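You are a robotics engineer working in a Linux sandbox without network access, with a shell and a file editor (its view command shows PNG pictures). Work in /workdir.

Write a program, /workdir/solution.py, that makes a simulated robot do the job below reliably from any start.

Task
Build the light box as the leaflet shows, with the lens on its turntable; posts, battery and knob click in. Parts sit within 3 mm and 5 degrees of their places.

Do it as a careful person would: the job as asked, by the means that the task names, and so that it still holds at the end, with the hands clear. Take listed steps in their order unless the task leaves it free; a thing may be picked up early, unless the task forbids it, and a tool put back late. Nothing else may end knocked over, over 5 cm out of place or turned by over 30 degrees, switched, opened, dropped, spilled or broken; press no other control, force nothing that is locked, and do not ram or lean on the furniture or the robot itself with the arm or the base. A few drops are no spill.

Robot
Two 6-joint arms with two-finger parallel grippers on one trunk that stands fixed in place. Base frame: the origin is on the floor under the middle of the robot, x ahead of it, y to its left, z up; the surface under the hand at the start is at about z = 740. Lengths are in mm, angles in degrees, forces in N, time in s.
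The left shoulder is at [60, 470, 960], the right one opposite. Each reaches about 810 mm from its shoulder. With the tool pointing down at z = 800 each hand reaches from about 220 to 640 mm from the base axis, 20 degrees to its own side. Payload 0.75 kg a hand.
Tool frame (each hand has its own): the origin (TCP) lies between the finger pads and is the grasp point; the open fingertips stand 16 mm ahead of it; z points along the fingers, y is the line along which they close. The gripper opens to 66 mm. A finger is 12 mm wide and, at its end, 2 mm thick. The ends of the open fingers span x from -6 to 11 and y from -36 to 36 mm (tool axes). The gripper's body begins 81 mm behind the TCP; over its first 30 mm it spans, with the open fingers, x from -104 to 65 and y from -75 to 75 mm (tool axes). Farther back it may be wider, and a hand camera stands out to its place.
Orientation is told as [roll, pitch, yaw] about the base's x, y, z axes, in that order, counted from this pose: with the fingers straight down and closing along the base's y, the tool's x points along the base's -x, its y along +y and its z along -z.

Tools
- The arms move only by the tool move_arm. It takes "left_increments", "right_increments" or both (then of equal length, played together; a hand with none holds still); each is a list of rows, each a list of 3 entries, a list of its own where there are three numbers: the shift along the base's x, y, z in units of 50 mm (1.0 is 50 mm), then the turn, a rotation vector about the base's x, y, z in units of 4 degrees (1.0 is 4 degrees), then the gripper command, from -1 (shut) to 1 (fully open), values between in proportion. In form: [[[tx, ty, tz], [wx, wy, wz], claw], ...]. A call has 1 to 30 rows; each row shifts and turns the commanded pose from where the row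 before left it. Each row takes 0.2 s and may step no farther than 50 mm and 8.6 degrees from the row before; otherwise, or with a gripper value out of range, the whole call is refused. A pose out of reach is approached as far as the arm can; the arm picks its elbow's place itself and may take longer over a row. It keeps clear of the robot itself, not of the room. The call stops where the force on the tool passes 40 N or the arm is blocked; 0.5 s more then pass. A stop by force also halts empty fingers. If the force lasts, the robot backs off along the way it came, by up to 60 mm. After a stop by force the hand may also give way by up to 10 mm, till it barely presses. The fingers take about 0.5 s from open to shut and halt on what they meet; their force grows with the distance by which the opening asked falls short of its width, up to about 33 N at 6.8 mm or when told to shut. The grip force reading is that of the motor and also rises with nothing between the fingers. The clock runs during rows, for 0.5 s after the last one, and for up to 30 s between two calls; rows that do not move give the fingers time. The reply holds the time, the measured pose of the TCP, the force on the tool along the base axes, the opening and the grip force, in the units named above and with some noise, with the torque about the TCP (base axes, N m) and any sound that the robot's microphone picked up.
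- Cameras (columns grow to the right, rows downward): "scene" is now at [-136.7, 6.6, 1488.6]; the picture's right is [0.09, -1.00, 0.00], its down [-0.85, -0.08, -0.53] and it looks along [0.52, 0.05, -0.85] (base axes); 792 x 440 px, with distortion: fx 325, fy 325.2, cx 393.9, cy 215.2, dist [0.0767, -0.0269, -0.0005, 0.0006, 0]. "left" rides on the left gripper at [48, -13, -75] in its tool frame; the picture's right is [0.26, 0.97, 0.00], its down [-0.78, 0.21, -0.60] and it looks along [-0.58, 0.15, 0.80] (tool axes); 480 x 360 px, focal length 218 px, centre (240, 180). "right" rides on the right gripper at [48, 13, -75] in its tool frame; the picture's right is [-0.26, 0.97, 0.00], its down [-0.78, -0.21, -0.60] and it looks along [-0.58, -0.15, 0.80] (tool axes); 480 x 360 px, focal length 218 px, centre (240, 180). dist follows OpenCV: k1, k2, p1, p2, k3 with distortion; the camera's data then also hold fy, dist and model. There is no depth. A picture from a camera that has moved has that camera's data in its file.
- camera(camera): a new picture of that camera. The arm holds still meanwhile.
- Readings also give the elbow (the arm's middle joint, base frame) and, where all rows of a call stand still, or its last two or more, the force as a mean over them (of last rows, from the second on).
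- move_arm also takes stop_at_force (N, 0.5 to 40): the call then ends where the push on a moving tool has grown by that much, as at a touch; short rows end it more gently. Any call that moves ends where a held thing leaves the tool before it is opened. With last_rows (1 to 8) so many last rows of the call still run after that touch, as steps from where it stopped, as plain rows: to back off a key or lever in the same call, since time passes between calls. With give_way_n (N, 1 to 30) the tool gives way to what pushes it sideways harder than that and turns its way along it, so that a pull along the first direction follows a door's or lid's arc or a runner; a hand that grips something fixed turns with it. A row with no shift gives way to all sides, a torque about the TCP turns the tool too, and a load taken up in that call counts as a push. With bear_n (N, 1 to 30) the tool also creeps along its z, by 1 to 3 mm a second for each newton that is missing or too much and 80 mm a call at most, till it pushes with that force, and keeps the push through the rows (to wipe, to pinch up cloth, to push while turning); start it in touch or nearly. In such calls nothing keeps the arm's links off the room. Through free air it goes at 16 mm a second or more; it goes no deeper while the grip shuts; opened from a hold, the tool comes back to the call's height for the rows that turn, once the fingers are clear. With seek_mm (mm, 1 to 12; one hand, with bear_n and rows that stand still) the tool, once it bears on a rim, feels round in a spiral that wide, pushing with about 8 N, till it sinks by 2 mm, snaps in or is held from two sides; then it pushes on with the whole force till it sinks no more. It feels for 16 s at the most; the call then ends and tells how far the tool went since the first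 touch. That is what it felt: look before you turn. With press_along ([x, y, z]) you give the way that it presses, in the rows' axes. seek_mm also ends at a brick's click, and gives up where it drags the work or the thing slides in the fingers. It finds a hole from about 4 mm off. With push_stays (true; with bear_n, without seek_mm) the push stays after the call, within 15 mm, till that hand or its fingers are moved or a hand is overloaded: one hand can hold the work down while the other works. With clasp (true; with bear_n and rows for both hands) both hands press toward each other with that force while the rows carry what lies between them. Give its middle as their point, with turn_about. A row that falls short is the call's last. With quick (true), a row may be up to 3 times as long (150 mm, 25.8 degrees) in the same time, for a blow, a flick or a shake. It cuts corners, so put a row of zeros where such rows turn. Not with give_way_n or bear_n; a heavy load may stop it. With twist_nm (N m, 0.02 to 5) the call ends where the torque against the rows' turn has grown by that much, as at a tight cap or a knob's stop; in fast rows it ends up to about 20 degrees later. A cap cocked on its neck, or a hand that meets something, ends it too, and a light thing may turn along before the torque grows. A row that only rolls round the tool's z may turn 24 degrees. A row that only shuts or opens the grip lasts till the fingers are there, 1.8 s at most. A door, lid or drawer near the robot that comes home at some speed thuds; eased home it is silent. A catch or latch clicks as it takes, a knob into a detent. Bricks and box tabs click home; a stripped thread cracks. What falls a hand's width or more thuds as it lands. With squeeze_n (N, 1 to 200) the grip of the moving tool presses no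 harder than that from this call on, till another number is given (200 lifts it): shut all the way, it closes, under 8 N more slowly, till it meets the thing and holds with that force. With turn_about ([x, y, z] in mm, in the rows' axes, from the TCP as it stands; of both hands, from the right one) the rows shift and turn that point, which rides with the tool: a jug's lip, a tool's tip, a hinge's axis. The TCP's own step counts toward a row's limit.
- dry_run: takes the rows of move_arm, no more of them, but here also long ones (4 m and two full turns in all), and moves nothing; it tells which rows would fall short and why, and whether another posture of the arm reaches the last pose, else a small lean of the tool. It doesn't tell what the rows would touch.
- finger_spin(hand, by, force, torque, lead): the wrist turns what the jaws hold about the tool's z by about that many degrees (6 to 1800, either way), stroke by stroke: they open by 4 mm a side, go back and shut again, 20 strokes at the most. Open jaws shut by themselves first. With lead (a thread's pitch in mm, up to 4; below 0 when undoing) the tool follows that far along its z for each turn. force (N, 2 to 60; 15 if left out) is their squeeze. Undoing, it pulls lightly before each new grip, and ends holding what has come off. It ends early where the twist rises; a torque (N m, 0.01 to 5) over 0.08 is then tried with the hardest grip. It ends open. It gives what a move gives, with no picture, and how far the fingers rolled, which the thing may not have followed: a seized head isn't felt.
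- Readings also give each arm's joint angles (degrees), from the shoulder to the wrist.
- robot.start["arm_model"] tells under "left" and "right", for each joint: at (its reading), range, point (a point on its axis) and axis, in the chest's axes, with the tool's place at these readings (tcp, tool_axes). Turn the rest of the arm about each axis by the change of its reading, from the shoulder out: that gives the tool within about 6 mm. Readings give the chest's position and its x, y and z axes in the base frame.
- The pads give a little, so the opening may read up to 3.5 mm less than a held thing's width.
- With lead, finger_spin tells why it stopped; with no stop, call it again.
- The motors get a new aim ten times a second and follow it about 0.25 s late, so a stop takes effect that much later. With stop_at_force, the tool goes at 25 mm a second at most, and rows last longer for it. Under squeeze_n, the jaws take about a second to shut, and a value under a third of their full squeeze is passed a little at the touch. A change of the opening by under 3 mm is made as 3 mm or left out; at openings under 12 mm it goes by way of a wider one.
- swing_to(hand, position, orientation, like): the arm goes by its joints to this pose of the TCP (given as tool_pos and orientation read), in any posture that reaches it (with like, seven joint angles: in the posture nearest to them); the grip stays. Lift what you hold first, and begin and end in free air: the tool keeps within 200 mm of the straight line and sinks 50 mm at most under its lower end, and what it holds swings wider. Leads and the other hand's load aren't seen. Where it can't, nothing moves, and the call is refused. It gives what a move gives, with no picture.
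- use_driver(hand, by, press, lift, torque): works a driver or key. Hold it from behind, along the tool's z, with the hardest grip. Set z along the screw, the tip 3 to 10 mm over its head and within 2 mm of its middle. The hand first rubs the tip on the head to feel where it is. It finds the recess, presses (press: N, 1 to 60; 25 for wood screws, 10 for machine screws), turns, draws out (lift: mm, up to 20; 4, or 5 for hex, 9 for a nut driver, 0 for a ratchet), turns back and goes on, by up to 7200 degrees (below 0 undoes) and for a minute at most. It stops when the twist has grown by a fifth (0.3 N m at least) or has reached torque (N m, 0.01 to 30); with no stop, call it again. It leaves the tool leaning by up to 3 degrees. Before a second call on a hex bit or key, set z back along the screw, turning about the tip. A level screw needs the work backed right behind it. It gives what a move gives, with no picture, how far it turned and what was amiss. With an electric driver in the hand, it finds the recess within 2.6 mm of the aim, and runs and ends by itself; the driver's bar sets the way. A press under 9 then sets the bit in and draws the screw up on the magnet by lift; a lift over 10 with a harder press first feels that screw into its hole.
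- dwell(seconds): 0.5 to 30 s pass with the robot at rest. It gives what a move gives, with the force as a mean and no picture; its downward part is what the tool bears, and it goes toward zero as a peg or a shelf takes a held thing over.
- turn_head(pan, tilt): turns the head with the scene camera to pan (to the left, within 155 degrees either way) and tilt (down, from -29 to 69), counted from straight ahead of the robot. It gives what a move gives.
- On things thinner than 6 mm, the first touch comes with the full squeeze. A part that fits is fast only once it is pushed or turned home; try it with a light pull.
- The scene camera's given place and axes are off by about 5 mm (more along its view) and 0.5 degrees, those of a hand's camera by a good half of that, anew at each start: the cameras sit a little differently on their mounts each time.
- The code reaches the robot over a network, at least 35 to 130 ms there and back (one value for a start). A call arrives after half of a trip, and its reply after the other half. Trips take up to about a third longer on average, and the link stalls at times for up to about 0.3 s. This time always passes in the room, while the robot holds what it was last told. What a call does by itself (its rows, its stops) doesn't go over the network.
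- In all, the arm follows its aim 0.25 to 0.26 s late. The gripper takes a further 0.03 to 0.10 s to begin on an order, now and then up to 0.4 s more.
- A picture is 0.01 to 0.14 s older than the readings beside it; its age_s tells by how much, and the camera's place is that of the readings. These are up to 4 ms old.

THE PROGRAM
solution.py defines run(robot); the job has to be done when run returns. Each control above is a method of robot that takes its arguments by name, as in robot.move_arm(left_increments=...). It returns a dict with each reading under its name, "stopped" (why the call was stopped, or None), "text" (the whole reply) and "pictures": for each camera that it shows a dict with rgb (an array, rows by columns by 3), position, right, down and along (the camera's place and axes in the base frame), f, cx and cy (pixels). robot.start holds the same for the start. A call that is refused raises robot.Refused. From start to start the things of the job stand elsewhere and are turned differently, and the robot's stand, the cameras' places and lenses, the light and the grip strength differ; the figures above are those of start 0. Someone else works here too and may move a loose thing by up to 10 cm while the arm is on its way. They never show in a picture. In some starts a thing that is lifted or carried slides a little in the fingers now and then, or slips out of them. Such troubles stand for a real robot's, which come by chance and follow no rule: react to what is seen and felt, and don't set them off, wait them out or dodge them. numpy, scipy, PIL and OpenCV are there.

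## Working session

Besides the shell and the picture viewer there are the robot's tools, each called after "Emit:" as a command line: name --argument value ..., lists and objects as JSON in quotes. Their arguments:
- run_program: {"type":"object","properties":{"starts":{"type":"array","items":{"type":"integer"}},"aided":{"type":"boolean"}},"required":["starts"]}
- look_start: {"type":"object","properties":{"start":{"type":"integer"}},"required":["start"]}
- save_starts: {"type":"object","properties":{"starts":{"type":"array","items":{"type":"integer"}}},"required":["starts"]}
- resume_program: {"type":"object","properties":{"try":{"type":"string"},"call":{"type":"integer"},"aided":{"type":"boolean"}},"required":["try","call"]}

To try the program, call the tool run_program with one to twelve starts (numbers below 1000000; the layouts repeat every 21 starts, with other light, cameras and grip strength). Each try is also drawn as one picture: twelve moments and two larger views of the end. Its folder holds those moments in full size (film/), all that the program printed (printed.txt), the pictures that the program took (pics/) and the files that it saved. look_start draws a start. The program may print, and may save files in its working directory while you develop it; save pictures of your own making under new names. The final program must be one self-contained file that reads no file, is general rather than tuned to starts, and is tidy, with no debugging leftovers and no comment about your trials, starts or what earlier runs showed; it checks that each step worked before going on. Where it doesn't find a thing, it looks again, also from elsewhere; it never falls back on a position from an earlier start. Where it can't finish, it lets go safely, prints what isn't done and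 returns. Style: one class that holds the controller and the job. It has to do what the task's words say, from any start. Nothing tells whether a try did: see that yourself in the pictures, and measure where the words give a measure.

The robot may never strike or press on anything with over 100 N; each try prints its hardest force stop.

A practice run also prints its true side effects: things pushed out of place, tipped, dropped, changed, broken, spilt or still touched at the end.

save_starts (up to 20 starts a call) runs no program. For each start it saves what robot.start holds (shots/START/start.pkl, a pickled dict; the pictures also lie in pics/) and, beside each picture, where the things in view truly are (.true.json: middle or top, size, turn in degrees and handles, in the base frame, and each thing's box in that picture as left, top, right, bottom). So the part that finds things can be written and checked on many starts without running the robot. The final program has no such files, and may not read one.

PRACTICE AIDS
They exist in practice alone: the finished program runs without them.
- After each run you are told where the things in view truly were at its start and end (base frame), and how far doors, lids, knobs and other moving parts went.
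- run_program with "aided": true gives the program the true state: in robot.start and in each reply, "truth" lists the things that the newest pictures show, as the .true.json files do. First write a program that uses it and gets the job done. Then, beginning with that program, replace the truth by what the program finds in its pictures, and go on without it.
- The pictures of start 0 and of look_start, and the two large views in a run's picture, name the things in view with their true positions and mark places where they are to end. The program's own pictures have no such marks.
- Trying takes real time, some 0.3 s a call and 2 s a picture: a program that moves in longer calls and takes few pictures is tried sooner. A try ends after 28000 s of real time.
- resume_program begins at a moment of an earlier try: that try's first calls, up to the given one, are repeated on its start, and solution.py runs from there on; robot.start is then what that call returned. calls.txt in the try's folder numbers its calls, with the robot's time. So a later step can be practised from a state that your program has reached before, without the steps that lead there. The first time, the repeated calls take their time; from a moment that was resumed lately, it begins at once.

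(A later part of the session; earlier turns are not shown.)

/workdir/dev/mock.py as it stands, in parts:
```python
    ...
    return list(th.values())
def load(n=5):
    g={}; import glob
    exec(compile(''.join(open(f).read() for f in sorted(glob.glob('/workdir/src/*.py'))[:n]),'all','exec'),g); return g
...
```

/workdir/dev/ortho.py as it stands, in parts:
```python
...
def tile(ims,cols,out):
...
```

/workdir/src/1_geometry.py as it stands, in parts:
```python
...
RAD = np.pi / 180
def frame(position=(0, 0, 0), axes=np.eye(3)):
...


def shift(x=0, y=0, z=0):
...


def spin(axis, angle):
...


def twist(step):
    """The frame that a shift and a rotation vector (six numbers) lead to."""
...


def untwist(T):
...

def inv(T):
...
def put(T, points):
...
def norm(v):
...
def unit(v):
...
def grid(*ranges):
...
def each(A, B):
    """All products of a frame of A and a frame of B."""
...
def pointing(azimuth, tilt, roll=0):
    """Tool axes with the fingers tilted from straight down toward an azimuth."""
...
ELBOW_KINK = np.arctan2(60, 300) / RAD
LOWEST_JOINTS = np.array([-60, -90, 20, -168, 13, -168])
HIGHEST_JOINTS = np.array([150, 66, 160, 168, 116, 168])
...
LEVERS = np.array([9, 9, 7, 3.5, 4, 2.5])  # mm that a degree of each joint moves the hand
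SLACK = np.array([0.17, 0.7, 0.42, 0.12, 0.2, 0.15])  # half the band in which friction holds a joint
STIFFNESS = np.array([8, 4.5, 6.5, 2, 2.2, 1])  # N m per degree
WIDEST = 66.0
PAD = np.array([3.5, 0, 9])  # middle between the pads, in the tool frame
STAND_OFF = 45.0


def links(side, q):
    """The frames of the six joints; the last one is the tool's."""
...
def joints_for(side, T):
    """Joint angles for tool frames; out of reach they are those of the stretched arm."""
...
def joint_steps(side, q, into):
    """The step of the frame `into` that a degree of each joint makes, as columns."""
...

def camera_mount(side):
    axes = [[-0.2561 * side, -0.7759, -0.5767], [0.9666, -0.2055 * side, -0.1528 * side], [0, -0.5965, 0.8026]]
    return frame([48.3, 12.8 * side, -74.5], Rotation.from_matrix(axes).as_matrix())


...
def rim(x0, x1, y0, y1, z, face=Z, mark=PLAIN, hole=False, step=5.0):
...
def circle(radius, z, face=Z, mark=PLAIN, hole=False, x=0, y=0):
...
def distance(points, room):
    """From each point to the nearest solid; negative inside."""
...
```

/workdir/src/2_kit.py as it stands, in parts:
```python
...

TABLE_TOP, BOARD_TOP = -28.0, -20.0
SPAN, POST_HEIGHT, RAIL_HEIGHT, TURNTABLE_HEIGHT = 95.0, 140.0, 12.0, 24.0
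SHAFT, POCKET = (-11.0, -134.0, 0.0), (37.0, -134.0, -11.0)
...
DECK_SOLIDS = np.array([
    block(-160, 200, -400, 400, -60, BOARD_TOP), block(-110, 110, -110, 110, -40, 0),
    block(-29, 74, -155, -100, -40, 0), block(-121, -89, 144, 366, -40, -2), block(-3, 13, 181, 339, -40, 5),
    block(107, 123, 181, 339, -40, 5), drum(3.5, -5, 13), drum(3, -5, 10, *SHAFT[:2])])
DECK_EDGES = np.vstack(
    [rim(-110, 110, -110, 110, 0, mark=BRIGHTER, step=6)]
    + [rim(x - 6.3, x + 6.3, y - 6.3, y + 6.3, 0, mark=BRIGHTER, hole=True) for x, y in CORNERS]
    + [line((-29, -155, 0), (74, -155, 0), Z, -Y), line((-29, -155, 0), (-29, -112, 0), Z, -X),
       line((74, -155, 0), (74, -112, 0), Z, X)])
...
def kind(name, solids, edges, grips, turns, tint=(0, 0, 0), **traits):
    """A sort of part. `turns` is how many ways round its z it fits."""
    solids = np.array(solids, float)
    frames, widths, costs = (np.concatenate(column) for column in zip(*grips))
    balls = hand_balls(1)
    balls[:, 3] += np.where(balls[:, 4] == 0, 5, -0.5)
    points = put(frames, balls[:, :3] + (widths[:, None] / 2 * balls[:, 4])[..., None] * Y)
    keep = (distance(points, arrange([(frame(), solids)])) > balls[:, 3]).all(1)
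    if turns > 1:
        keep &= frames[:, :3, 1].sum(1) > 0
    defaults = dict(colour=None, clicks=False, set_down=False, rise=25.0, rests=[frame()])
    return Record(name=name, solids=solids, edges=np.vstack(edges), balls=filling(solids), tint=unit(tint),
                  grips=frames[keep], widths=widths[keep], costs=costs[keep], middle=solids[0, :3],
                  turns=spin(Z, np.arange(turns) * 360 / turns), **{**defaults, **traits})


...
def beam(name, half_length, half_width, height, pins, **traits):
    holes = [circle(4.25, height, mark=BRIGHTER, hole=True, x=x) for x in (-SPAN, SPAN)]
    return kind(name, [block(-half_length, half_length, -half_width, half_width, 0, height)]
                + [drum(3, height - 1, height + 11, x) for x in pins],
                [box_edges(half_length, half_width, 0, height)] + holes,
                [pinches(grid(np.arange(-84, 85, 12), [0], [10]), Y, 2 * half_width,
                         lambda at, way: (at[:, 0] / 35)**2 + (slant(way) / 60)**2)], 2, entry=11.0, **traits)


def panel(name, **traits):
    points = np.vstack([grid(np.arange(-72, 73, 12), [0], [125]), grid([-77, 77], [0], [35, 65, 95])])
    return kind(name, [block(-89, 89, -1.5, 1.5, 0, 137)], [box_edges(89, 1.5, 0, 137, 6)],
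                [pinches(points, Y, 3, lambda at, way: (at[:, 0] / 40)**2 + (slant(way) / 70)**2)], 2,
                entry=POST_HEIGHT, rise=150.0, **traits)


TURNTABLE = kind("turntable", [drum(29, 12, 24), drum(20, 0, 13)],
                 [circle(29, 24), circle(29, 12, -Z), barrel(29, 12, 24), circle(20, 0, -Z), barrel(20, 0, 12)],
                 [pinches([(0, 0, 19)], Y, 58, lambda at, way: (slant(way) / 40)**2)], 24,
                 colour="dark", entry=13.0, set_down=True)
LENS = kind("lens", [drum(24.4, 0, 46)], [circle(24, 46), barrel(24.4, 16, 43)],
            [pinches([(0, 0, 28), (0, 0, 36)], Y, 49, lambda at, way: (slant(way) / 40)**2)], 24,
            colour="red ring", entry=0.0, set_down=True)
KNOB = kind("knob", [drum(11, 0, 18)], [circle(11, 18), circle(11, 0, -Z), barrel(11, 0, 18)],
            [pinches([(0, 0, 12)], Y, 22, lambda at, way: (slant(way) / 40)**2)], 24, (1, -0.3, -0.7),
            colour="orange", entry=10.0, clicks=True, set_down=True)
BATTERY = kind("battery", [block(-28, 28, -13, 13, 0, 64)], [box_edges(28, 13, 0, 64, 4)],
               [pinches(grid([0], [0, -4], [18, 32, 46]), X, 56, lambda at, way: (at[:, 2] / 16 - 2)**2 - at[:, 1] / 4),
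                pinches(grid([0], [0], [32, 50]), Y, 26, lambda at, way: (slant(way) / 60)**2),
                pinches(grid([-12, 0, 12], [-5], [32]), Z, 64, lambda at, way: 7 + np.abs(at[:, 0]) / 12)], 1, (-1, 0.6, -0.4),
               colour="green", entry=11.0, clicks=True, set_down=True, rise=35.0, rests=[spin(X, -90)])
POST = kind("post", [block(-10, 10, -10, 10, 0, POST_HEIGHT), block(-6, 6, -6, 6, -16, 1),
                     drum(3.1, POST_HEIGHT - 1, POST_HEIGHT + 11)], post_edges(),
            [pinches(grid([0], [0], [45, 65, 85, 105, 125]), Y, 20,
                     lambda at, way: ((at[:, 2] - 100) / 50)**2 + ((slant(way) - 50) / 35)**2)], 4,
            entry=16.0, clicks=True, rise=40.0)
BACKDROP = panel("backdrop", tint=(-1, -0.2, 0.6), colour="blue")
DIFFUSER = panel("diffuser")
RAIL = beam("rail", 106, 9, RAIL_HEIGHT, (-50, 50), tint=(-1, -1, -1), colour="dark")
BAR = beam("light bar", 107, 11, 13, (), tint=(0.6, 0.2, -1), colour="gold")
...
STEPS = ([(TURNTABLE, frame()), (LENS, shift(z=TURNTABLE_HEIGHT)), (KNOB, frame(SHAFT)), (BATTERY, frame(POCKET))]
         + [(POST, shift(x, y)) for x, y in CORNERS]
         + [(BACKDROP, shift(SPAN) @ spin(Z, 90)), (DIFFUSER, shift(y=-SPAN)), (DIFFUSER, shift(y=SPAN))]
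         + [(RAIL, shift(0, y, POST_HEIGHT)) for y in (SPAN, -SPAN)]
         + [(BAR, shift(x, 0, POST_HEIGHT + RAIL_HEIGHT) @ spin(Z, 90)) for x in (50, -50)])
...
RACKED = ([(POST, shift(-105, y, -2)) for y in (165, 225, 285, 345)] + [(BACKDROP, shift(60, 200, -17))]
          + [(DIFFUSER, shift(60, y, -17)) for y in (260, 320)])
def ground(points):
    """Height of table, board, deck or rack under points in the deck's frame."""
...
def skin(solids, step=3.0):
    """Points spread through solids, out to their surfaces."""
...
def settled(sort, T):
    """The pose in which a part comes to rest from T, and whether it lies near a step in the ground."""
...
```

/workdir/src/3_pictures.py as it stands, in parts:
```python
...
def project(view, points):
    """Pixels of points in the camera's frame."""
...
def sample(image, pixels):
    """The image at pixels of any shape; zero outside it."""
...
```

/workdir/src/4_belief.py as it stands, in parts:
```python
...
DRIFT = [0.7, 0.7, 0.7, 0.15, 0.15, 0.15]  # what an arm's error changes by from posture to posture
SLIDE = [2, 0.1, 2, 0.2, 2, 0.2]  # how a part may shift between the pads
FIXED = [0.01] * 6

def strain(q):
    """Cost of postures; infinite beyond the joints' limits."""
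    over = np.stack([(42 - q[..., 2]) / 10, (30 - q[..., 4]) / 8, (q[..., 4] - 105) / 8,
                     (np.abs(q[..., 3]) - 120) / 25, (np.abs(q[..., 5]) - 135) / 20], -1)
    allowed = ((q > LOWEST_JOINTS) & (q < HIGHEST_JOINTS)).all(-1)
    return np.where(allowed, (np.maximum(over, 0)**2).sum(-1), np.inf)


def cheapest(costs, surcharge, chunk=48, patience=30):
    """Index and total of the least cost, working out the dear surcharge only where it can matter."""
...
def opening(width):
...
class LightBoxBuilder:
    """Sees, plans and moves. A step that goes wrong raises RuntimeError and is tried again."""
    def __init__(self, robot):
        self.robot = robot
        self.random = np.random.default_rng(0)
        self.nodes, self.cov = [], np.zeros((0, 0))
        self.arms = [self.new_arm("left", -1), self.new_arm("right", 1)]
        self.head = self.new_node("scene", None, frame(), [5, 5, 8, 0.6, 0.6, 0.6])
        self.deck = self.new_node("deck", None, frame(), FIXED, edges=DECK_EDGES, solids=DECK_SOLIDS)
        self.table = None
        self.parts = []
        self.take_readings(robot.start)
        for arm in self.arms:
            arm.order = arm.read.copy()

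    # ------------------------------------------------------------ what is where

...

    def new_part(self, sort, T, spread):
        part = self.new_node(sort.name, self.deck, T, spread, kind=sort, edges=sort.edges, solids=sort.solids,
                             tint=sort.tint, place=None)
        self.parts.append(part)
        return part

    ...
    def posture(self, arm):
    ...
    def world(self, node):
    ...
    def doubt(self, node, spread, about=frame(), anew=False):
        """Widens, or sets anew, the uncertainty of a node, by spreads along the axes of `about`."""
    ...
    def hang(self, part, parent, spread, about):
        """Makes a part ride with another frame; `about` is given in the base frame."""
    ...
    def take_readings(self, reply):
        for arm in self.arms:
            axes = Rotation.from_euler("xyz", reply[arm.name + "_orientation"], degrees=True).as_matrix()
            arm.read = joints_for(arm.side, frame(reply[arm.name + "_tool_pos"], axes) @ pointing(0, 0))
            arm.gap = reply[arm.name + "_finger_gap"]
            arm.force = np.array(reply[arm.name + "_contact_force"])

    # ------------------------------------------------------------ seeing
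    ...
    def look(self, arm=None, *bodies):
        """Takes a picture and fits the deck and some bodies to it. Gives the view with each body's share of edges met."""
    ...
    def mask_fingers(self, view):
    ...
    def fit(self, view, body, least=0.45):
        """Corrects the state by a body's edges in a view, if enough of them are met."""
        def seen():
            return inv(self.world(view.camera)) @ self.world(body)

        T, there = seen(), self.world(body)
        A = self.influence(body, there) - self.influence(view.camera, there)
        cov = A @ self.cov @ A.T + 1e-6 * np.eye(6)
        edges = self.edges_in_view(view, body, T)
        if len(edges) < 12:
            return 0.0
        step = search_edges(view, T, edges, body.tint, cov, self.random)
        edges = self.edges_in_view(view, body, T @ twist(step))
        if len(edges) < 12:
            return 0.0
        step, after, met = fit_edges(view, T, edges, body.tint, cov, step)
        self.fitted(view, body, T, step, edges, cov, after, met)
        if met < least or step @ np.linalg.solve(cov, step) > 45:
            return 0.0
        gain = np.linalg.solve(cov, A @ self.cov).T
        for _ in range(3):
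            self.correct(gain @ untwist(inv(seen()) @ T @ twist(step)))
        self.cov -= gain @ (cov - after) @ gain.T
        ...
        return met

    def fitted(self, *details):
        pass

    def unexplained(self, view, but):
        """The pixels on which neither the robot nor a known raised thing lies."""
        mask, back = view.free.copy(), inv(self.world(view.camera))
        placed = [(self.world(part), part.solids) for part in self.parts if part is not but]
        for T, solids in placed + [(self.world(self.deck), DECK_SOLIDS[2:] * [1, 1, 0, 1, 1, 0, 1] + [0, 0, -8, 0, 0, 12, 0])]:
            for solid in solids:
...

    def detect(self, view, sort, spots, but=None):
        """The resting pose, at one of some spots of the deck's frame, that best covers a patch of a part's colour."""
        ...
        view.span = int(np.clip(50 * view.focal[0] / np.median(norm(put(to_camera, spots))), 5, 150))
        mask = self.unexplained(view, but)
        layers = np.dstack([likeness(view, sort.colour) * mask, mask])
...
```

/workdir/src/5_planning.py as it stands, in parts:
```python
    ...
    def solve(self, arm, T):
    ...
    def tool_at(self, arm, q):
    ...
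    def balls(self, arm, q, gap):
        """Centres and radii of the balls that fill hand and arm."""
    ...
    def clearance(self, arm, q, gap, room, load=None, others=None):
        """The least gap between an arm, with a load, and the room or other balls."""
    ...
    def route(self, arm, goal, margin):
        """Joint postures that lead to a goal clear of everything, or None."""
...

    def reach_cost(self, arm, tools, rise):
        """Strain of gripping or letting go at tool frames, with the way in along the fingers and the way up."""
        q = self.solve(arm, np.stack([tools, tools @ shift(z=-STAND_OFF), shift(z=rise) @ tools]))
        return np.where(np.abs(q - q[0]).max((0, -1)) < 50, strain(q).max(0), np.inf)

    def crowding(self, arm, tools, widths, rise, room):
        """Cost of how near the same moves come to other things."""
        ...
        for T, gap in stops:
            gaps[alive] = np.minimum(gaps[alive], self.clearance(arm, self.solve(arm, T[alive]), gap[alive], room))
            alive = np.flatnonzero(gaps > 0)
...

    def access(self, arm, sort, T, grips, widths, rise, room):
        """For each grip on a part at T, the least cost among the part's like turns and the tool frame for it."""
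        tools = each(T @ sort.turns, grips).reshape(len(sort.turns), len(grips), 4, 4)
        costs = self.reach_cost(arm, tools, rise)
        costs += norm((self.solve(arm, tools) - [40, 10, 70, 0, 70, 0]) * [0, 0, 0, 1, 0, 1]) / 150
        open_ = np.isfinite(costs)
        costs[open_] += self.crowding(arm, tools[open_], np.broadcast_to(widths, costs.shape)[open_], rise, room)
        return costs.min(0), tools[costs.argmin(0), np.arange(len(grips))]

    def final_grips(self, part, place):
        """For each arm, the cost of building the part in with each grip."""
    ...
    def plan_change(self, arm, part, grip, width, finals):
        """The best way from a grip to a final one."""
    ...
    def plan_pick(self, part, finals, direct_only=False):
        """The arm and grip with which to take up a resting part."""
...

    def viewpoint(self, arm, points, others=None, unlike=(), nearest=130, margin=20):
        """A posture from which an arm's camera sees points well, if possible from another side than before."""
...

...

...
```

```bash
cd /workdir && cat > src/6_moving.py <<'E'
    # ------------------------------------------------------------ moving

    def send(self, arm, orders):
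        """Plays joint orders as rows. Gives the reason for a stop, if any."""
        for at in range(0, len(orders), 30):
            poses = links(arm.side, np.vstack([arm.order, orders[at:at + 30]]))[-1]
            shifts, turns = np.diff(poses[:, :3, 3], axis=0), untwist(poses[1:] @ inv(poses[:-1]))[:, 3:]
            rows = [[(by / 50).tolist(), (turn / 4).tolist(), arm.claw] for by, turn in zip(shifts, turns)]
            reply = self.robot.move_arm(**{arm.name + "_increments": rows})
            before, arm.order = arm.read, orders[at:at + 30][-1]
            self.take_readings(reply)
            self.wander(arm, norm((arm.read - before) * LEVERS))
            self.clicks += "click" in str(reply.get("sound") or "")
            if reply["stopped"]:
                self.rest(arm)
                return reply["stopped"]
        return None

    def rest(self, arm):
        """Takes the posture that the arm has come to as the one that it was told."""
        arm.aim, arm.order = arm.read.copy(), arm.read.copy()

    def wander(self, arm, way):
        """The farther a hand goes, the less its present error tells about the next."""
        kept = np.exp(-(way / 250)**1.5)
        arm.tool.T = twist(kept * untwist(arm.tool.T))
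        self.cov[arm.tool.at] *= kept
        self.cov[:, arm.tool.at] *= kept
        self.doubt(arm.tool, np.sqrt(1 - kept**2) * np.array(DRIFT))

    def follow(self, arm, postures, touching=False):
        """Moves through postures, leading each joint by the slack that friction holds it in."""
        aims = paced(arm.side, np.vstack([arm.aim, postures - arm.offset]))
        lead, orders = np.clip(arm.order - arm.aim, -SLACK, SLACK), []
        for aim, step in zip(aims, np.diff(np.vstack([arm.aim, aims]), axis=0)):
            lead = np.clip(lead + 12 * step, -SLACK, SLACK)
            orders.append(aim + lead)
        arm.aim = aims[-1]
        stopped = self.send(arm, np.array(orders + [orders[-1], orders[-1], arm.aim]))
        if stopped:
            raise RuntimeError(f"the {arm.name} arm was stopped: {stopped}")
        if not touching:
            self.rest(arm)

    def aimed(self, arm):
        return self.tool_at(arm, arm.aim + arm.offset)

    def straight(self, arm, T):
        """Postures on the straight line from where the tool is aimed to T."""
        start = self.aimed(arm)
        step = untwist(inv(start) @ T)
        q = self.solve(arm, start @ twist(np.linspace(0, 1, 2 + int(norm(step) / 10))[1:, None] * step))
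        if not np.isfinite(strain(q, 4)).all() or np.abs(q[-1] - arm.aim).max() > 90:
            raise RuntimeError(f"the {arm.name} arm can't go straight there")
        return q

    def slide(self, arm, T, touching=False):
        """Goes straight to T. Gives by how much the tool fell short, in the base frame."""
        self.follow(arm, self.straight(arm, T), touching)
        return T[:3, 3] - self.world(arm.tool)[:3, 3]

    def settle(self, arm, T, heading, point=PAD, within=0.25):
        """Brings a point of the tool exactly to its place, each joint arriving the way that it will go on."""
        for _ in range(5):
            goal = self.solve(arm, T)
            way = np.sign(self.solve(arm, frame(5 * heading) @ T) - goal)
            self.follow(arm, np.array([goal - way * (0.08 + 0.45 * SLACK), goal]))
            error = untwist(inv(T @ frame(point)) @ self.world(arm.tool) @ frame(point))
            error[:3] = T[:3, :3] @ error[:3]
            if norm(np.cross(error[:3], heading)) < within and norm(error[:3]) < 1.2 and norm(error[3:]) < 0.4:
                return

    def pushing(self, arm, q, point, force):
        """How far the orders must lie beyond a posture for the hand to push so at a point."""
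        give = force @ joint_steps(arm.side, q, frame(point))[:3] / RAD / 1000 / STIFFNESS
        return give + np.clip(12 * give, -SLACK, SLACK)

    def set_gap(self, arm, gap):
        claw = float(2 * gap / WIDEST - 1)
        if claw != arm.claw:
            arm.claw = claw
            self.send(arm, arm.order[None])

    def travel(self, arm, goal):
        """Goes round everything to a posture; the other arm makes way where it must."""
        other = self.other(arm)
        path = self.route(arm, goal, 22)
        if path is None and other.load is None and not self.parked(other):
            self.park(other)
            path = self.route(arm, goal, 22)
        for margin in (12, 5):
            path = self.route(arm, goal, margin) if path is None else path
        if path is None:
            raise RuntimeError(f"no free way for the {arm.name} arm")
        self.rest(arm)
        self.follow(arm, path[1:])

    def parked(self, arm):
        return np.abs(self.posture(arm) - PARKED).max() < 5

    def park(self, *arms):
        for arm in arms:
            if not self.parked(arm):
                path = next((path for margin in (22, 12, 5, 0) if (path := self.route(arm, PARKED, margin)) is not None), None)
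                if path is None:
                    raise RuntimeError(f"the {arm.name} arm can't get clear")
                self.rest(arm)
                self.follow(arm, path[1:])

    def sweep(self, arm, tools):
        """The balls of an arm at tool frames that it is about to go to."""
        centres, radii = self.balls(arm, self.solve(arm, np.array(tools)), WIDEST)
        return np.c_[centres.reshape(-1, 3), np.tile(radii, len(tools))]

    def make_way(self, arm, tools):
        other = self.other(arm)
        if self.clearance(other, self.posture(other), other.gap, self.room(), None, self.sweep(arm, tools)) < 8:
            self.park(other)

E
cat > src/7_job.py <<'E'
    # ------------------------------------------------------------ finding

    def survey(self):
        """Finds the deck and the parts, and learns the errors of arms and cameras."""
        for arm in self.arms:
            self.follow(arm, PARKED[None])
        self.robot.turn_head(pan=0, tilt=45)
        self.find_deck()
        for sort, T in RACKED:
            self.new_part(sort, T, [1, 0.7, 0.7, 0.7, 0.7, 2 if sort is POST else 0.5])
        self.take_stock()
        for arm in self.arms:
            self.calibrate(arm)
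            self.park(arm)

    def find_deck(self):
        poses = each(frame(grid(np.arange(340, 660, 6), np.arange(-300, 240, 6), [DECK_HEIGHT])), spin(Z, [-6, -3, 0, 3, 6]))
        border = rim(-110, 110, -110, 110, 0, step=30)
        for pan, tilt in ((0, 45), (10, 52), (-10, 40)):
            self.robot.turn_head(pan=pan, tilt=tilt)
            view = self.take_picture()
            brightness = cv2.GaussianBlur(view.image.mean(2), (0, 0), 1)
            inside, outside = (sample(brightness, project(view, put(inv(self.head.T) @ poses, border[:, :3] + by * border[:, 9:12])))
                               for by in (-7, 7))
            self.deck.T = poses[(np.clip(inside - outside, -20, 14) + inside / 25).mean(1).argmax()]
            self.doubt(self.deck, [8, 8, 1.5, 0.05, 0.05, 2], anew=True)
            if self.fit(view, self.deck, 0.6):
                self.table = self.deck.T
                return
        raise RuntimeError("the deck is not to be seen")

    def calibrate(self, arm):
        """Looks at the deck and the fingers from several sides."""
        sides, good = [], 0
        for nearest in (230, 200, 170, 170, 200, 230):
            spot = self.viewpoint(arm, put(self.deck.T, DECK_EDGES[::6, :3] + Z), unlike=sides, nearest=nearest, margin=50)
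            self.travel(arm, spot.q)
            sides.append(spot.along)
            view = self.take_picture(arm)
            self.fit(view, arm.tool)
            self.mask_fingers(view)
            good += self.fit(view, self.deck, 0.6) > 0
            if good == 3:
                return
        raise RuntimeError(f"the {arm.name} camera doesn't see the deck")

    def loose(self, sort):
        return [part for part in self.parts if part.kind is sort and part.place is None]

    def missing(self, sort):
        return sum(other is sort for other, _ in STEPS) - sum(part.kind is sort for part in self.parts)

    def forget(self, part):
        self.parts = [other for other in self.parts if other is not part]

    def spot(self, view, sort, spots=WORK_AREA):
        """Adds a part of a sort where a view shows one."""
        T, merit = self.detect(view, sort, spots)
        if merit < 0.3:
            return None
        T, uneven = settled(sort, T)
        part = self.new_part(sort, T, FIXED)
        self.doubt_rest(part, 4, 8, uneven)
        return part

    def doubt_rest(self, part, far, turn, uneven):
        tilt = 7 if uneven else 0.3
        about = inv(part.T) @ frame(put(part.T, [part.kind.middle])[0])
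        lean = tilt * min(1, 40 / part.solids[0, 3:5].max())
        self.doubt(part, [far, far, 3 if uneven else 0.4, lean, lean, turn if len(part.kind.turns) < 9 else 0.1], about, anew=True)

    def take_stock(self):
        """Looks over the whole table with the head."""
        self.park(*[arm for arm in self.arms if arm.load is None])
        view = self.look()
        for sort in (LENS, BAR, BATTERY, KNOB, RAIL, TURNTABLE):
            for _ in range(self.missing(sort)):
                self.spot(view, sort)

    def inspect(self, points, *bodies, arms=None, **wishes):
        """Has a free hand look at points from the best place for it."""
        spots = [(spot, arm) for arm in arms or self.arms
                 if arm.load is None and (spot := self.viewpoint(arm, points, **wishes))]
        if not spots:
            raise RuntimeError("no hand can get a view")
        spot, arm = min(spots, key=lambda pair: pair[0].cost)
        self.travel(arm, spot.q)
        view = self.look(arm, *bodies)
        view.along = spot.along
        return view

    def outline(self, part):
        points = skin(part.solids[:1] + [0, 0, 0, 1.5, 1.5, 0, 0], 12)
        points = put(self.world(part), points[self.random.permutation(len(points))[:60]])
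        return points[distance(points, self.room()) > -0.5] + 1.5 * Z

    def search(self, sort):
        """Looks for a missing part with the head, then from near by."""
        self.take_stock()
        for x, y in SEARCH_PLACES:
            if self.loose(sort):
                return
            patch = grid(x + np.arange(-60, 61, 30), y + np.arange(-60, 61, 30), [0])
            patch[:, 2] = ground(patch) + 10
            view = self.inspect(put(self.deck.T, patch), nearest=170)
            self.spot(view, sort, WORK_AREA[norm(WORK_AREA - [x, y]) < 220])
        if not self.loose(sort):
            raise RuntimeError(f"the {sort.name} is not to be found")

    def examine(self, part):
        """Measures a loose part from near by, from up to three sides."""
        sort, sides = part.kind, []
        for _ in range(3):
            was = part.T[:2, 3] + (part.T[:3, :3] @ sort.middle)[:2]
            view = self.inspect(self.outline(part), unlike=sides, nearest=110 + part.solids[0, 3:6].max() / 2)
            sides.append(view.along)
            self.forget(part)
            again = self.spot(view, sort, was + grid(*[np.arange(-24, 25, 1.5)] * 2))
            again = again or self.spot(view, sort, was + grid(*[np.arange(-120, 121, 3)] * 2))
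            if again is None:
                raise RuntimeError(f"the {sort.name} is not where it was")
            part = again
            if self.fit(view, part):
                part.sure = True
                return
        self.forget(part)
        raise RuntimeError(f"the {sort.name} can't be made out")

    # ------------------------------------------------------------ handling

    def holds(self, arm):
        return arm.load is not None and (arm.width < 5 or arm.gap > arm.width - 4.5)

    def grasp(self, arm, part, grip, width):
        """Closes a hand on a resting or held part."""
        def tool(back):
            return self.world(part) @ grip @ shift(z=-back)

        if part.parent is self.deck:
            self.make_way(arm, [tool(0), tool(STAND_OFF), shift(z=part.kind.rise) @ tool(0)])
        self.set_gap(arm, opening(width))
        self.travel(arm, self.solve(arm, tool(STAND_OFF)))
        if not self.look(arm, part).met[0]:
            part.sure = False
            raise RuntimeError(f"the {part.name} is not where it was")
        heading = tool(0)[:3, 2]
        self.settle(arm, tool(24), heading, within=0.4 if width > 60 else 0.8)
        short = self.slide(arm, tool(0), touching=True)
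        if short @ heading > 3.5:
            self.slide(arm, tool(STAND_OFF))
            part.sure = False
            raise RuntimeError(f"the fingers met something on their way to the {part.name}")
        self.set_gap(arm, 0)
        if not width - 4.5 < arm.gap < width + 2:
            self.let_go(arm, width)
            part.sure = False
            raise RuntimeError(f"the fingers did not close on the {part.name}")
        about = self.world(arm.tool) @ frame(PAD)
        seat = untwist(inv(about) @ self.world(part) @ grip @ frame(PAD)) * [1, 0, 1, 0, 1, 0]
        part.parent, part.T = arm.tool, frame(PAD) @ twist(seat) @ frame(-PAD) @ inv(grip)
        self.hang(part, arm.tool, [1.2, 0.3, 1.2, 0.6, 2, 0.6], about)
        arm.load, arm.width = part, width

    def let_go(self, arm, width):
        """Opens a hand and draws it back along its fingers."""
        self.send(arm, arm.read[None])
        self.rest(arm)
        self.set_gap(arm, opening(width))
        arm.load = None
        self.slide(arm, self.aimed(arm) @ shift(z=-STAND_OFF))

    def put_down(self, arm, spread):
        part = arm.load
        self.hang(part, self.deck, spread, frame(self.world(part)[:3, 3]))
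        self.let_go(arm, arm.width)

    def check_load(self, arm):
        """Measures how the load sits in the fingers."""
        part = arm.load
        self.doubt(part, SLIDE, inv(part.T) @ frame(PAD))
        return self.holds(arm) and self.look(arm, part).met[0]

    def pick(self, plan):
        arm, part = plan.arm, plan.part
        self.grasp(arm, part, plan.grip, plan.width)
        self.slide(arm, shift(z=part.kind.rise) @ self.aimed(arm))
        self.check_load(arm)

    def hand_over(self, arm, plan):
        part = arm.load
        self.travel(arm, self.solve(arm, plan.pose @ inv(part.T)))
        self.check_load(arm)
        self.grasp(plan.taker, part, plan.grip, plan.width)
        self.let_go(arm, arm.width)
        self.check_load(plan.taker)

    def set_down(self, arm, plan):
        part = arm.load
        self.make_way(arm, [shift(z=up) @ plan.pose @ inv(part.T) @ shift(z=-back) for up, back in ((30, 0), (0, STAND_OFF))])
        self.travel(arm, self.solve(arm, shift(z=30) @ plan.pose @ inv(part.T)))
        self.check_load(arm)
        self.settle(arm, shift(z=8) @ plan.pose @ inv(part.T), -Z, within=2)
        self.slide(arm, shift(z=-1.5) @ plan.pose @ inv(part.T), touching=True)
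        self.put_down(arm, [2, 2, 1, 2, 2, 3])
        part.sure = bool(self.look(arm, part).met[0])

    def fetch(self, sort, place):
        """Takes up the handiest loose part of a sort, bringing the board nearer if none can be had."""
        if not self.loose(sort):
            self.search(sort)
        for part in self.loose(sort):
            if not part.sure:
                self.examine(part)
        plan = self.plan_fetch(sort, place)
        if plan is None or plan.cost > 11:
            move = self.plan_board(sort, place, np.inf if plan is None else plan.cost)
            if move is not None:
                self.move_board(move)
                return self.fetch(sort, place)
        if plan is None:
            raise RuntimeError(f"the {sort.name} is out of reach")
        self.pick(plan)

    def move_board(self, goal):
        """Slides the work board over the table, fingertips pressed on the deck, till the deck's middle is at a goal."""
        for force in (16, 22, 28, 28):
            way = np.r_[goal - self.deck.T[:2, 3], 0]
            if norm(way) < 8:
                return
            arm, T = self.plan_drag(way)
            self.make_way(arm, [T, frame(way) @ T])
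            self.set_gap(arm, 0)
            self.travel(arm, self.solve(arm, shift(z=30) @ T))
            self.slide(arm, T, touching=True)
            tips = frame(np.linspace(0, 1 + 6 / norm(way), 2 + int(norm(way) / 5))[:, None] * way) @ T
            orders = [q - arm.offset + self.pushing(arm, q, put(tip, [TIP])[0], -force * Z + drag * unit(way))
                      for q, tip, drag in zip(self.solve(arm, tips), tips, np.minimum(3 * np.arange(len(tips)), 9))]
            self.send(arm, np.array([(arm.order + orders[0]) / 2] + orders))
            self.send(arm, arm.read[None])
            self.rest(arm)
            self.deck.T = frame((self.world(arm.tool) - T)[:3, 3] * [0.9, 0.9, 0]) @ self.deck.T
            self.doubt(self.deck, [5 + norm(way) / 6, 5 + norm(way) / 12, 0.1, 0.02, 0.02, 2])
            self.slide(arm, shift(z=30) @ self.aimed(arm))
            for part in self.parts:
                if part.place is None and not part.racked:
                    self.forget(part)
            self.take_stock()

    # ------------------------------------------------------------ building in

    def watch(self, arm, tools, sides):
        """Has the other hand look at where a load is about to go in."""
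        part = arm.load
        self.doubt(part, np.array(SLIDE) / 2, inv(part.T) @ frame(PAD))
        posts = [other for other in self.parts if other.kind is POST and other.place is not None]
        view = self.inspect(put(self.world(part), part.kind.sights), *posts, part, arms=[self.other(arm)],
                            others=self.sweep(arm, tools), unlike=sides, nearest=part.kind.nearest)
        sides.append(view.along)
        return view.met[-1]

    def lower(self, arm, tool, heights):
        """Takes a load down step by step. Tells whether it went all the way."""
        for height in heights:
            if self.slide(arm, tool(height), touching=True)[2] < -1.8:
                return False
        return True

    def press(self, arm, point):
        """Pushes straight down, harder each time, till it clicks."""
        clicks = self.clicks
        for force in (10, 20, 30, 38):
            order = arm.read + self.pushing(arm, self.posture(arm), point, -force * Z)
            stopped = self.send(arm, np.array([(arm.order + order) / 2, order, order]))
            if self.clicks > clicks or stopped:
                break
        self.doubt(self.deck, [1.5, 1.5, 0.01, 0.01, 0.01, 0.3])
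        return self.clicks > clicks

    def insert(self, arm, place, grip):
        part, sort = arm.load, arm.load.kind
        turn = min(sort.turns, key=lambda turn: norm(untwist(inv(self.deck.T @ place @ turn @ inv(part.T)) @ grip)))

        def tool(height):
            return shift(z=height) @ self.deck.T @ place @ turn @ inv(part.T)

        hover = sort.entry + 14
        tools = [tool(hover), tool(0), tool(0) @ shift(z=-STAND_OFF)]
        self.make_way(arm, tools)
        self.travel(arm, self.solve(arm, tool(hover)))
        self.check_load(arm)
        sides = [unit(self.world(part)[:3, 3] - self.world(arm.camera)[:3, 3])]
        for attempt in range(4):
            self.watch(arm, tools, sides)
            foot = put(part.T, [sort.foot])[0]
            self.settle(arm, tool(sort.entry + 5), -Z, foot)
            self.look(self.other(arm), part)
            self.settle(arm, tool(sort.entry + 5), -Z, foot)
            if self.lower(arm, tool, sort.descent):
                break
            self.slide(arm, tool(hover))
        else:
            raise RuntimeError(f"the {sort.name} does not go in")
        if sort.clicks:
            self.press(arm, put(self.world(part), [sort.foot])[0])
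        else:
            self.slide(arm, tool(-1), touching=True)
        self.put_down(arm, [1.5, 1.5, 1.5, 1, 1, 1.5])
        self.look(self.other(arm), part)
        self.look(arm, part)
        part.place = place
        if not self.seated(part):
            part.place = None
            raise RuntimeError(f"the {sort.name} is not home")
        if sort.clicks:
            part.T = place @ turn
            self.doubt(part, [0.2, 0.2, 0.2, 0.1, 0.1, 0.3], anew=True)

    def seated(self, part):
        sort = part.kind
        errors = untwist(frame(-sort.middle) @ inv(part.place @ sort.turns) @ part.T @ frame(sort.middle))
        error = errors[norm(errors[:, 3:]).argmin()]
        angle = norm(error[3:5] if len(sort.turns) > 9 else error[3:])
        return norm(error[:3]) < 2.3 and angle < 3.5 and (error[2] < 1.2 or not sort.clicks)

    def build_in(self, sort, place):
        if not any(arm.load for arm in self.arms):
            self.fetch(sort, place)
        for _ in range(4):
            arm = next(arm for arm in self.arms if arm.load)
            part, grip = arm.load, inv(arm.load.T)
            cost, tool = self.access(arm, sort, self.deck.T @ place, grip[None], arm.width, sort.entry + 14,
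                                     self.room(part), leeway=2)
            if cost[0] < 12:
                return self.insert(arm, place, tool[0])
            plan = self.plan_change(arm, part, grip, arm.width, self.final_grips(part, place))
            if plan is None:
                raise RuntimeError(f"no way to take the {sort.name} as it must go in")
            if plan.taker:
                self.hand_over(arm, plan)
            else:
                self.set_down(arm, plan)
                self.fetch(sort, place)

    def build(self):
        self.survey()
        for sort, place in STEPS:
            self.step(sort, place)
        self.park(*self.arms)

    def step(self, sort, place):
        for attempt in range(3):
            try:
                return self.build_in(sort, place)
            except RuntimeError as trouble:
                print(trouble)
        raise RuntimeError("given up")


def run(robot):
    LightBoxBuilder(robot).build()
E
python3 - <<'E'
p='src/1_geometry.py'; s=open(p).read()
s=s.replace("STAND_OFF = 45.0\n","TIP = np.array([4, 0, 16.5])\nSTAND_OFF = 45.0\nPARKED = np.array([14.0, -12, 102, 0, 90, 14])\n")
s=s.replace("LOWEST_JOINTS = np.array([-60, -90, 20,","LOWEST_JOINTS = np.array([-60, -90, 25,")
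s=s.replace('''def camera_mount(side):''','''def paced(side, path):
    """One posture for each row along a path of postures, slow near its corners."""
    rows = []
    for a, b in zip(path, path[1:]):
        q = np.linspace(a, b, 41)
        tools = links(side, q)[-1]
        steps = untwist(inv(tools[:-1]) @ tools[1:])
        gone = np.cumsum(np.maximum(norm(steps[:, :3]), 2 * norm(steps[:, 3:])))
        speed = np.minimum(10 + 0.8 * np.minimum(gone, gone[-1] - gone), 35)
        times = np.max([np.diff(gone, prepend=0) / speed, norm(steps[:, 3:]) / 6.5, np.full(40, np.abs(b - a).max() / 360)], 0)
        times = np.r_[0, np.cumsum(times + 1e-6)]
        shares = np.interp(np.linspace(0, times[-1], 1 + int(np.ceil(times[-1])))[1:], times, np.linspace(0, 1, 41))
        rows.append(a + shares[:, None] * (b - a))
    return np.vstack(rows)


def camera_mount(side):''')
open(p,'w').write(s)
p='src/2_kit.py'; s=open(p).read()
s=s.replace("TABLE_TOP, BOARD_TOP = -28.0, -20.0\n","DECK_HEIGHT, TABLE_TOP, BOARD_TOP = 768.0, -28.0, -20.0\nWORK_AREA = grid(np.arange(-210, 270, 3), np.arange(-500, 460, 3))\nSEARCH_PLACES = [(160, 220), (160, 80), (160, -120), (20, 150), (-120, -280), (60, -300), (-140, 0), (20, 300)]\n")
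s=s.replace("""    defaults = dict(colour=None, clicks=False, set_down=False, rise=25.0, rests=[frame()])
""","""    entry = traits["entry"]
    defaults = dict(colour=None, clicks=False, set_down=False, rise=25.0, rests=[frame()], foot=np.zeros(3), nearest=120,
                    descent=[entry - 3, entry - 7, 2.5][:1 + int(entry // 5.5)],
                    sights=circle(solids[0, 3] + 2, 2)[:, :3])
""")
s=s.replace("entry=11.0, **traits)","entry=11.0,\n                nearest=170, sights=grid([-95, -60, 0, 60, 95], [-13, 13], [-12, 6]), **traits)")
s=s.replace("entry=POST_HEIGHT, rise=150.0, **traits)","entry=POST_HEIGHT, rise=150.0, nearest=170, sights=grid([-85, -45, 0, 45, 85], [-3, 3], [0, 30]),\n                descent=POST_HEIGHT - np.array([3, 8, 25, 60, 100, 137]), **traits)")
s=s.replace("entry=16.0, clicks=True, rise=40.0)","entry=16.0, clicks=True, rise=40.0, foot=-16 * Z, sights=grid([-11, 11], [-11, 11], [-20, 0, 30]))")
s=s.replace('colour="red ring", entry=0.0, set_down=True)','colour="red ring", entry=0.0, set_down=True, descent=[])')
open(p,'w').write(s)
p='src/4_belief.py'; s=open(p).read()
s=s.replace('''def strain(q):
    """Cost of postures; infinite beyond the joints' limits."""''','''def strain(q, leeway=0):
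    """Cost of postures; infinite beyond the joints' limits."""''')
s=s.replace("((q > LOWEST_JOINTS) & (q < HIGHEST_JOINTS))","((q > LOWEST_JOINTS - leeway) & (q < HIGHEST_JOINTS + leeway))")
s=s.replace("""        self.parts = []
        self.take_readings(robot.start)
        for arm in self.arms:
            arm.order = arm.read.copy()
""","""        self.parts = []
        self.clicks = 0
        self.take_readings(robot.start)
        for arm in self.arms:
            self.rest(arm)
""")
s=s.replace("tint=sort.tint, place=None)","tint=sort.tint, place=None, sure=racked, racked=racked)")
s=s.replace("def new_part(self, sort, T, spread):","def new_part(self, sort, T, spread, racked=False):")
s=s.replace("        self.fitted(view, body, T, step, edges, cov, after, met)\n","")
s=s.replace('''    def fitted(self, *details):
        pass

''','')
s=s.replace("def unexplained(self, view, but):","def unexplained(self, view):").replace("for part in self.parts if part is not but]\n        for T, solids in placed +","for part in self.parts]\n        for T, solids in placed +")
s=s.replace("def detect(self, view, sort, spots, but=None):","def detect(self, view, sort, spots):").replace("self.unexplained(view, but)","self.unexplained(view)")
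s=s.replace("            arm.force = np.array(reply[arm.name + \"_contact_force\"])\n","")
open(p,'w').write(s)
p='src/7_job.py'; s=open(p).read()
s=s.replace("2 if sort is POST else 0.5])","2 if sort is POST else 0.5], racked=True)")
s=s.replace("""        self.robot.turn_head(pan=0, tilt=45)
        self.find_deck()""","        self.find_deck()")
open(p,'w').write(s)
p='src/5_planning.py'; s=open(p).read()
s=s.replace('''    def reach_cost(self, arm, tools, rise):''','''    def reach_cost(self, arm, tools, rise, leeway=0):''')
s=s.replace("< 50, strain(q).max(0), np.inf)","< 50, strain(q, leeway).max(0), np.inf)")
s=s.replace("def crowding(self, arm, tools, widths, rise, room):","def crowding(self, arm, tools, widths, rise, room, leeway=0):")
s=s.replace("self.clearance(arm, self.solve(arm, T[alive]), gap[alive], room))","leeway + self.clearance(arm, self.solve(arm, T[alive]), gap[alive], room))")
s=s.replace("def access(self, arm, sort, T, grips, widths, rise, room):","def access(self, arm, sort, T, grips, widths, rise, room, leeway=0):")
s=s.replace("costs = self.reach_cost(arm, tools, rise)\n","costs = self.reach_cost(arm, tools, rise, leeway)\n")
s=s.replace("[open_], rise, room)\n        return costs.min(0)","[open_], rise, room, leeway)\n        return costs.min(0)")
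s=s.replace('''    def viewpoint(self''','''    def plan_fetch(self, sort, place):
        parts = self.loose(sort)
        finals = self.final_grips(parts[0], place)
        plans = [plan for part in parts if (plan := self.plan_pick(part, finals, direct_only=True))]
        if min((plan.cost for plan in plans), default=np.inf) > 9:
            plans += [plan for part in parts[:2] if (plan := self.plan_pick(part, finals))]
        return min(plans, key=lambda plan: plan.cost, default=None)

    def plan_board(self, sort, place, cost):
        """Where the deck should stand for a step to cost much less than now, or None."""
        deck, best = self.deck.T, None
        x, y = self.table[:2, 3]
        nearest = max(NEAREST_DECK, x - 210 - place[0, 3] + 12)
        for goal in grid(np.unique(np.maximum([nearest, nearest + 40], NEAREST_DECK)), [y, y + 35]):
            self.deck.T = frame(np.r_[goal, deck[2, 3]], deck[:3, :3])
            plan = self.plan_fetch(sort, place)
            if plan and plan.cost + 3 + abs(goal[1] - y) / 35 < cost and norm(goal - deck[:2, 3]) > 20:
                best, cost = goal, plan.cost + 3 + abs(goal[1] - y) / 35
        self.deck.T = deck
        return best

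    def plan_drag(self, way):
        """The arm and tool frame with which fingertips on the deck slide the board along a way without turning it."""
        points = grid([-85, -65], np.arange(-75, 76, 15), [0])
        lever = np.abs(np.cross(put(self.deck.T, points) - put(self.deck.T, [BOARD_MIDDLE]), unit(way))[:, 2])
        choices = grid(np.arange(-90, 91, 15), np.arange(0, 61, 10), [-45, 0, 45])
        tools = each(frame(put(self.deck.T, points)), pointing(*choices.T) @ frame(-TIP))
        base = (lever[:, None] / 20 + (choices[:, 1] / 30)**2 + np.abs(choices[:, 2]) / 45).ravel()
        room, plans = self.room(), []
        for arm in self.arms:
            costs = base + self.reach_cost(arm, tools, 30) + self.reach_cost(arm, frame(1.1 * way) @ tools, 30)
            best, cost = cheapest(costs, lambda k: self.crowding(arm, shift(z=12) @ tools[k], np.zeros(len(k)), 20, room))
            plans += [] if best is None else [(cost, arm, tools[best])]
        if not plans:
            raise RuntimeError("no hand reaches the deck to slide the board")
        return min(plans, key=lambda plan: plan[0])[1:]

    def viewpoint(self''')
open(p,'w').write(s)
p='src/2_kit.py'; s=open(p).read()
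s=s.replace("SPAN, POST_HEIGHT,","BOARD_MIDDLE = (15, 10, 0)\nNEAREST_DECK = 375.0  # any nearer, and the board would meet the robot's stand\nSPAN, POST_HEIGHT,")
open(p,'w').write(s)
E
cat > dev/devlog.py <<'E'


# ======== DEV ========
import sys, pickle, io, time, os, base64, zlib, traceback
KINDS = dict(TURNTABLE=TURNTABLE, LENS=LENS, KNOB=KNOB, BATTERY=BATTERY, POST=POST, BACKDROP=BACKDROP, DIFFUSER=DIFFUSER, RAIL=RAIL, BAR=BAR)
SHARED = dict(KINDS, DE=DECK_EDGES, DS=DECK_SOLIDS)
for _k, _v in KINDS.items(): SHARED[_k + 'e'] = _v.edges; SHARED[_k + 's'] = _v.solids
for _i, (_s, _p) in enumerate(STEPS): SHARED['place%d' % _i] = _p
def dump_state(b):
    ids = {id(v): k for k, v in SHARED.items()}
    f = io.BytesIO(); p = pickle.Pickler(f); p.persistent_id = lambda o: ids.get(id(o))
    p.dump({k: v for k, v in vars(b).items() if k != 'robot'}); return zlib.compress(f.getvalue(), 1)
def load_state(b, data):
    u = pickle.Unpickler(io.BytesIO(zlib.decompress(data))); u.persistent_load = SHARED.get; vars(b).update(u.load())
def fm(v, n=1): return '[' + ' '.join('%.*f' % (n, x) for x in np.ravel(v)) + ']'
TRUE_NAMES = {'turntable': 'turntable', 'lens': 'red ringed lens', 'knob': 'dimmer knob', 'battery': 'lamp battery', 'post': 'grooved post', 'backdrop': 'backdrop panel', 'diffuser': 'diffuser panel', 'rail': 'top rail', 'light bar': 'light bar'}
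class Spy:
    def __init__(s, r, n=0): s.r, s.n, s.start, s.t, s.truth, s.Refused = r, n, r.start, 0, None, r.Refused
    def __getattr__(s, name):
        def call(**k):
            out = getattr(s.r, name)(**k); s.n += 1; s.t = out.get('t', s.t); s.last = out
            if name == 'camera': s.truth = out.get('truth')
            else: s.reply = out
            if out.get('stopped') or out.get('sound'): log('!! stopped:', out.get('stopped'), 'sound:', out.get('sound'))
            extra = set(out) - set(s.start) - {'text', 'stopped', 'pictures', 'truth'} - SEEN
            if extra: SEEN.update(extra); log('!! new keys', extra, out['text'][-400:])
            return out
        return call
SEEN = set(); OUT = None; SPY = None; DEPTH = [0]
def log(*a):
    if OUT: print('%4d %5.0f' % (SPY.n, SPY.t), ' ' * DEPTH[0], *a, file=OUT, flush=True)
    else: print(*a)
_fit_edges = fit_edges; LAST = {}
def fit_edges(view, T, edges, tint, cov, step):
    out = _fit_edges(view, T, edges, tint, cov, step); LAST.update(T=T, edges=edges, cov=cov, out=out); return out
def overlay(view):
    im = cv2.resize((255 * (np.clip(view.image, 0, 255) / 255)**0.7).astype(np.uint8)[..., ::-1], None, fx=2, fy=2, interpolation=cv2.INTER_CUBIC)
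    im = np.ascontiguousarray(im)
    edge = cv2.morphologyEx(cv2.resize(view.free, None, fx=2, fy=2, interpolation=cv2.INTER_NEAREST), cv2.MORPH_GRADIENT, np.ones((2, 2))) > 0
    im[edge] = (255, 120, 0)
    for pix, col in getattr(view, 'dots', []):
        for p in pix: cv2.circle(im, tuple(np.round((p + .5) * 2 - .5).astype(int).tolist()), 1, col, -1)
    return im[::-1, ::-1] if view.arm else im
class Dev(LightBoxBuilder):
    def take_picture(s, arm=None):
        view = super().take_picture(arm); view.n = s.robot.n; view.dots = []
        if OUT: open('st/%03d.pkl' % view.n, 'wb').write(dump_state(s))
        return view
    def fit(s, view, body, *a):
        LAST.clear(); met = super().fit(view, body, *a)
        if LAST:
            step, after, m = LAST['out']; e = LAST['edges']; chi = step @ np.linalg.solve(LAST['cov'], step)
            view.dots.append((project(view, put(LAST['T'] @ twist(step), e[:, :3])), (0, 255, 0) if met else (0, 0, 255)))
            if OUT: cv2.imwrite('ov/%03d.jpg' % view.n, overlay(view))
            t = ''
            if s.robot.truth and body.name in TRUE_NAMES:
                c = put(s.world(body), [body.kind.middle])[0]; T = [x for x in s.robot.truth if x['name'] == TRUE_NAMES[body.name]]
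                if T: x = min(T, key=lambda x: norm(x['centre'] - c)); t = 'err' + fm(c - x['centre']) + ' tilt%s' % x.get('tilt')
            log('fit', view.camera.name, body.name, 'n%d met%.2f%s chi%.0f' % (len(e), m, '' if met else ' REJECT', chi), fm(step), 'sd' + fm(np.sqrt(np.diag(after)), 2), t)
        elif body is not s.deck: log('fit', view.camera.name, body.name, 'unseen')
        return met
    def detect(s, view, sort, spots):
        T, m = super().detect(view, sort, spots)
        log('detect', sort.name, '%.2f' % m, '' if T is None else fm(put(T, [sort.middle])) + ' yaw%.0f' % (np.arctan2(T[1, 0], T[0, 0]) / RAD)); return T, m
    def slide(s, arm, T, touching=False):
        e = super().slide(arm, T, touching); r = s.robot.reply
        log('slide', arm.name, fm(T[:3, 3]), 'short', fm(e), 'F', fm(r[arm.name + '_contact_force'], 0), 'gap', arm.gap); return e
    def settle(s, arm, T, heading, point=PAD, **k):
        n = s.robot.n; super().settle(arm, T, heading, point, **k)
        log('settle', arm.name, s.robot.n - n, 'err', fm(put(s.world(arm.tool), [point]) - put(T, [point]), 2), fm(untwist(inv(T) @ s.world(arm.tool))[3:], 2))
    def travel(s, arm, goal):
        super().travel(arm, goal); log('travel', arm.name, fm(goal, 0), 'err', fm(s.world(arm.tool)[:3, 3] - s.tool_at(arm, goal)[:3, 3]))
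    def set_gap(s, arm, gap):
        n = s.robot.n; super().set_gap(arm, gap)
        if s.robot.n > n: log('gap', arm.name, gap, '->', arm.gap)
    def pushing(s, arm, q, point, force):
        if not force[:2].any() and arm.load: log('push', fm(force, 0), 'at', fm((inv(s.deck.T) @ s.world(arm.load))[:3, 3]), 'F', fm(s.robot.reply[arm.name + '_contact_force'], 0))
        return super().pushing(arm, q, point, force)
    def seated(s, part):
        sort = part.kind; E = untwist(frame(-sort.middle) @ inv(part.place @ sort.turns) @ part.T @ frame(sort.middle)); ok = super().seated(part)
        log('SEATED' if ok else 'NOT SEATED', part.name, fm(E[norm(E[:, 3:]).argmin()])); return ok
    def survey(s):
        if RESUME: return
        super().survey()
        for a in s.arms: log('calib', a.name, fm(a.offset), fm(untwist(a.flange.T)), fm(untwist(inv(camera_mount(a.side)) @ a.camera.T), 2))
        log('deck', fm(untwist(s.deck.T)))
    def step(s, sort, place):
        if any(p.place is place for p in s.parts): return
        k = [p is place for _, p in STEPS].index(True)
        if k >= STOP_AT: raise SystemExit
        log('=====', k, sort.name, 'deck', fm(untwist(s.deck.T))); open('st/step%02d_%03d.pkl' % (k, s.robot.n), 'wb').write(dump_state(s))
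        return super().step(sort, place)
def traced(name):
    f = getattr(Dev, name)
    def g(s, *a, **k):
        d = []
        for x in a:
            if isinstance(x, Record):
                d.append(getattr(x, 'name', ''))
                if hasattr(x, 'cost'): d.append('cost%.1f' % x.cost)
                if hasattr(x, 'grip'): d.append('pad' + fm(put(x.grip, [PAD]), 0) + ' way' + fm(x.grip[:3, 2], 2))
            elif name == 'move_board': d.append(fm(x))
        log('>', name, *d); DEPTH[0] += 1
        try: return f(s, *a, **k)
        except RuntimeError as e:
            if not hasattr(e, 'told'): e.told = 1; log('## TROUBLE', e)
            raise
        finally: DEPTH[0] -= 1
    setattr(Dev, name, g)
for _n in 'calibrate take_stock search examine pick hand_over set_down move_board insert press watch park recover wiggle'.split():
    if hasattr(Dev, _n): traced(_n)
RESUME = None; STOP_AT = 99
def run(robot):
    global OUT, SPY
    os.makedirs('st', exist_ok=True); os.makedirs('ov', exist_ok=True)
    OUT = open('out.txt', 'w'); SPY = Spy(robot); b = Dev(SPY)
    if RESUME: SPY.n = RESUME[0]; load_state(b, base64.b64decode(RESUME[1]))
    try: b.build()
    except SystemExit: pass
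    except Exception: log(traceback.format_exc()); print('EXC', traceback.format_exc()[-200:])
    log('END'); open('st/end_%03d.pkl' % SPY.n, 'wb').write(dump_state(b))
E
cat > build.sh <<'E'
#!/bin/bash
# build.sh            -> final;  build.sh dev [stop_at] [state.pkl]
cd /workdir; cat src/*.py > solution.py
if [ "$1" = dev ]; then cat dev/devlog.py >> solution.py; echo "STOP_AT = ${2:-99}" >> solution.py
  if [ -n "$3" ]; then n=$(basename $3 .pkl); n=${n##*_}; echo "RESUME = (int('$n'), '$(base64 -w0 $3)')" >> solution.py; echo resume at call $n; fi
fi
[ -n "$EXTRA" ] && cat $EXTRA >> solution.py
python3 -c "import runpy; runpy.run_path('solution.py')" && wc -l solution.py
E
chmod +x build.sh; ./build.sh dev 2; python3 -m pyflakes solution.py 2>/dev/null | head; sed -i 's/def load(n=5)/def load(n=9)/' dev/mock.py; sed -i 's/load(5)/load()/' dev/plan*.py
python3 - <<'E'
import runpy; g=runpy.run_path('/workdir/solution.py'); globals().update(g)
print(links(1,PARKED)[-1].round(2)); print(joints_for(1,shift(300,-420,1050)@pointing(0,0)))
E
```

```text
1696 solution.py
[[-1.00000e+00  0.00000e+00  0.00000e+00  3.47510e+02]
 [-0.00000e+00  1.00000e+00  0.00000e+00 -3.98310e+02]
 [-0.00000e+00  0.00000e+00 -1.00000e+00  1.06592e+03]
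 [ 0.00000e+00  0.00000e+00  0.00000e+00  1.00000e+00]]
[ 1.17682889e+01 -2.15987977e+01  1.13704235e+02 -1.43205447e-15
  8.78945622e+01  1.17682889e+01]
```

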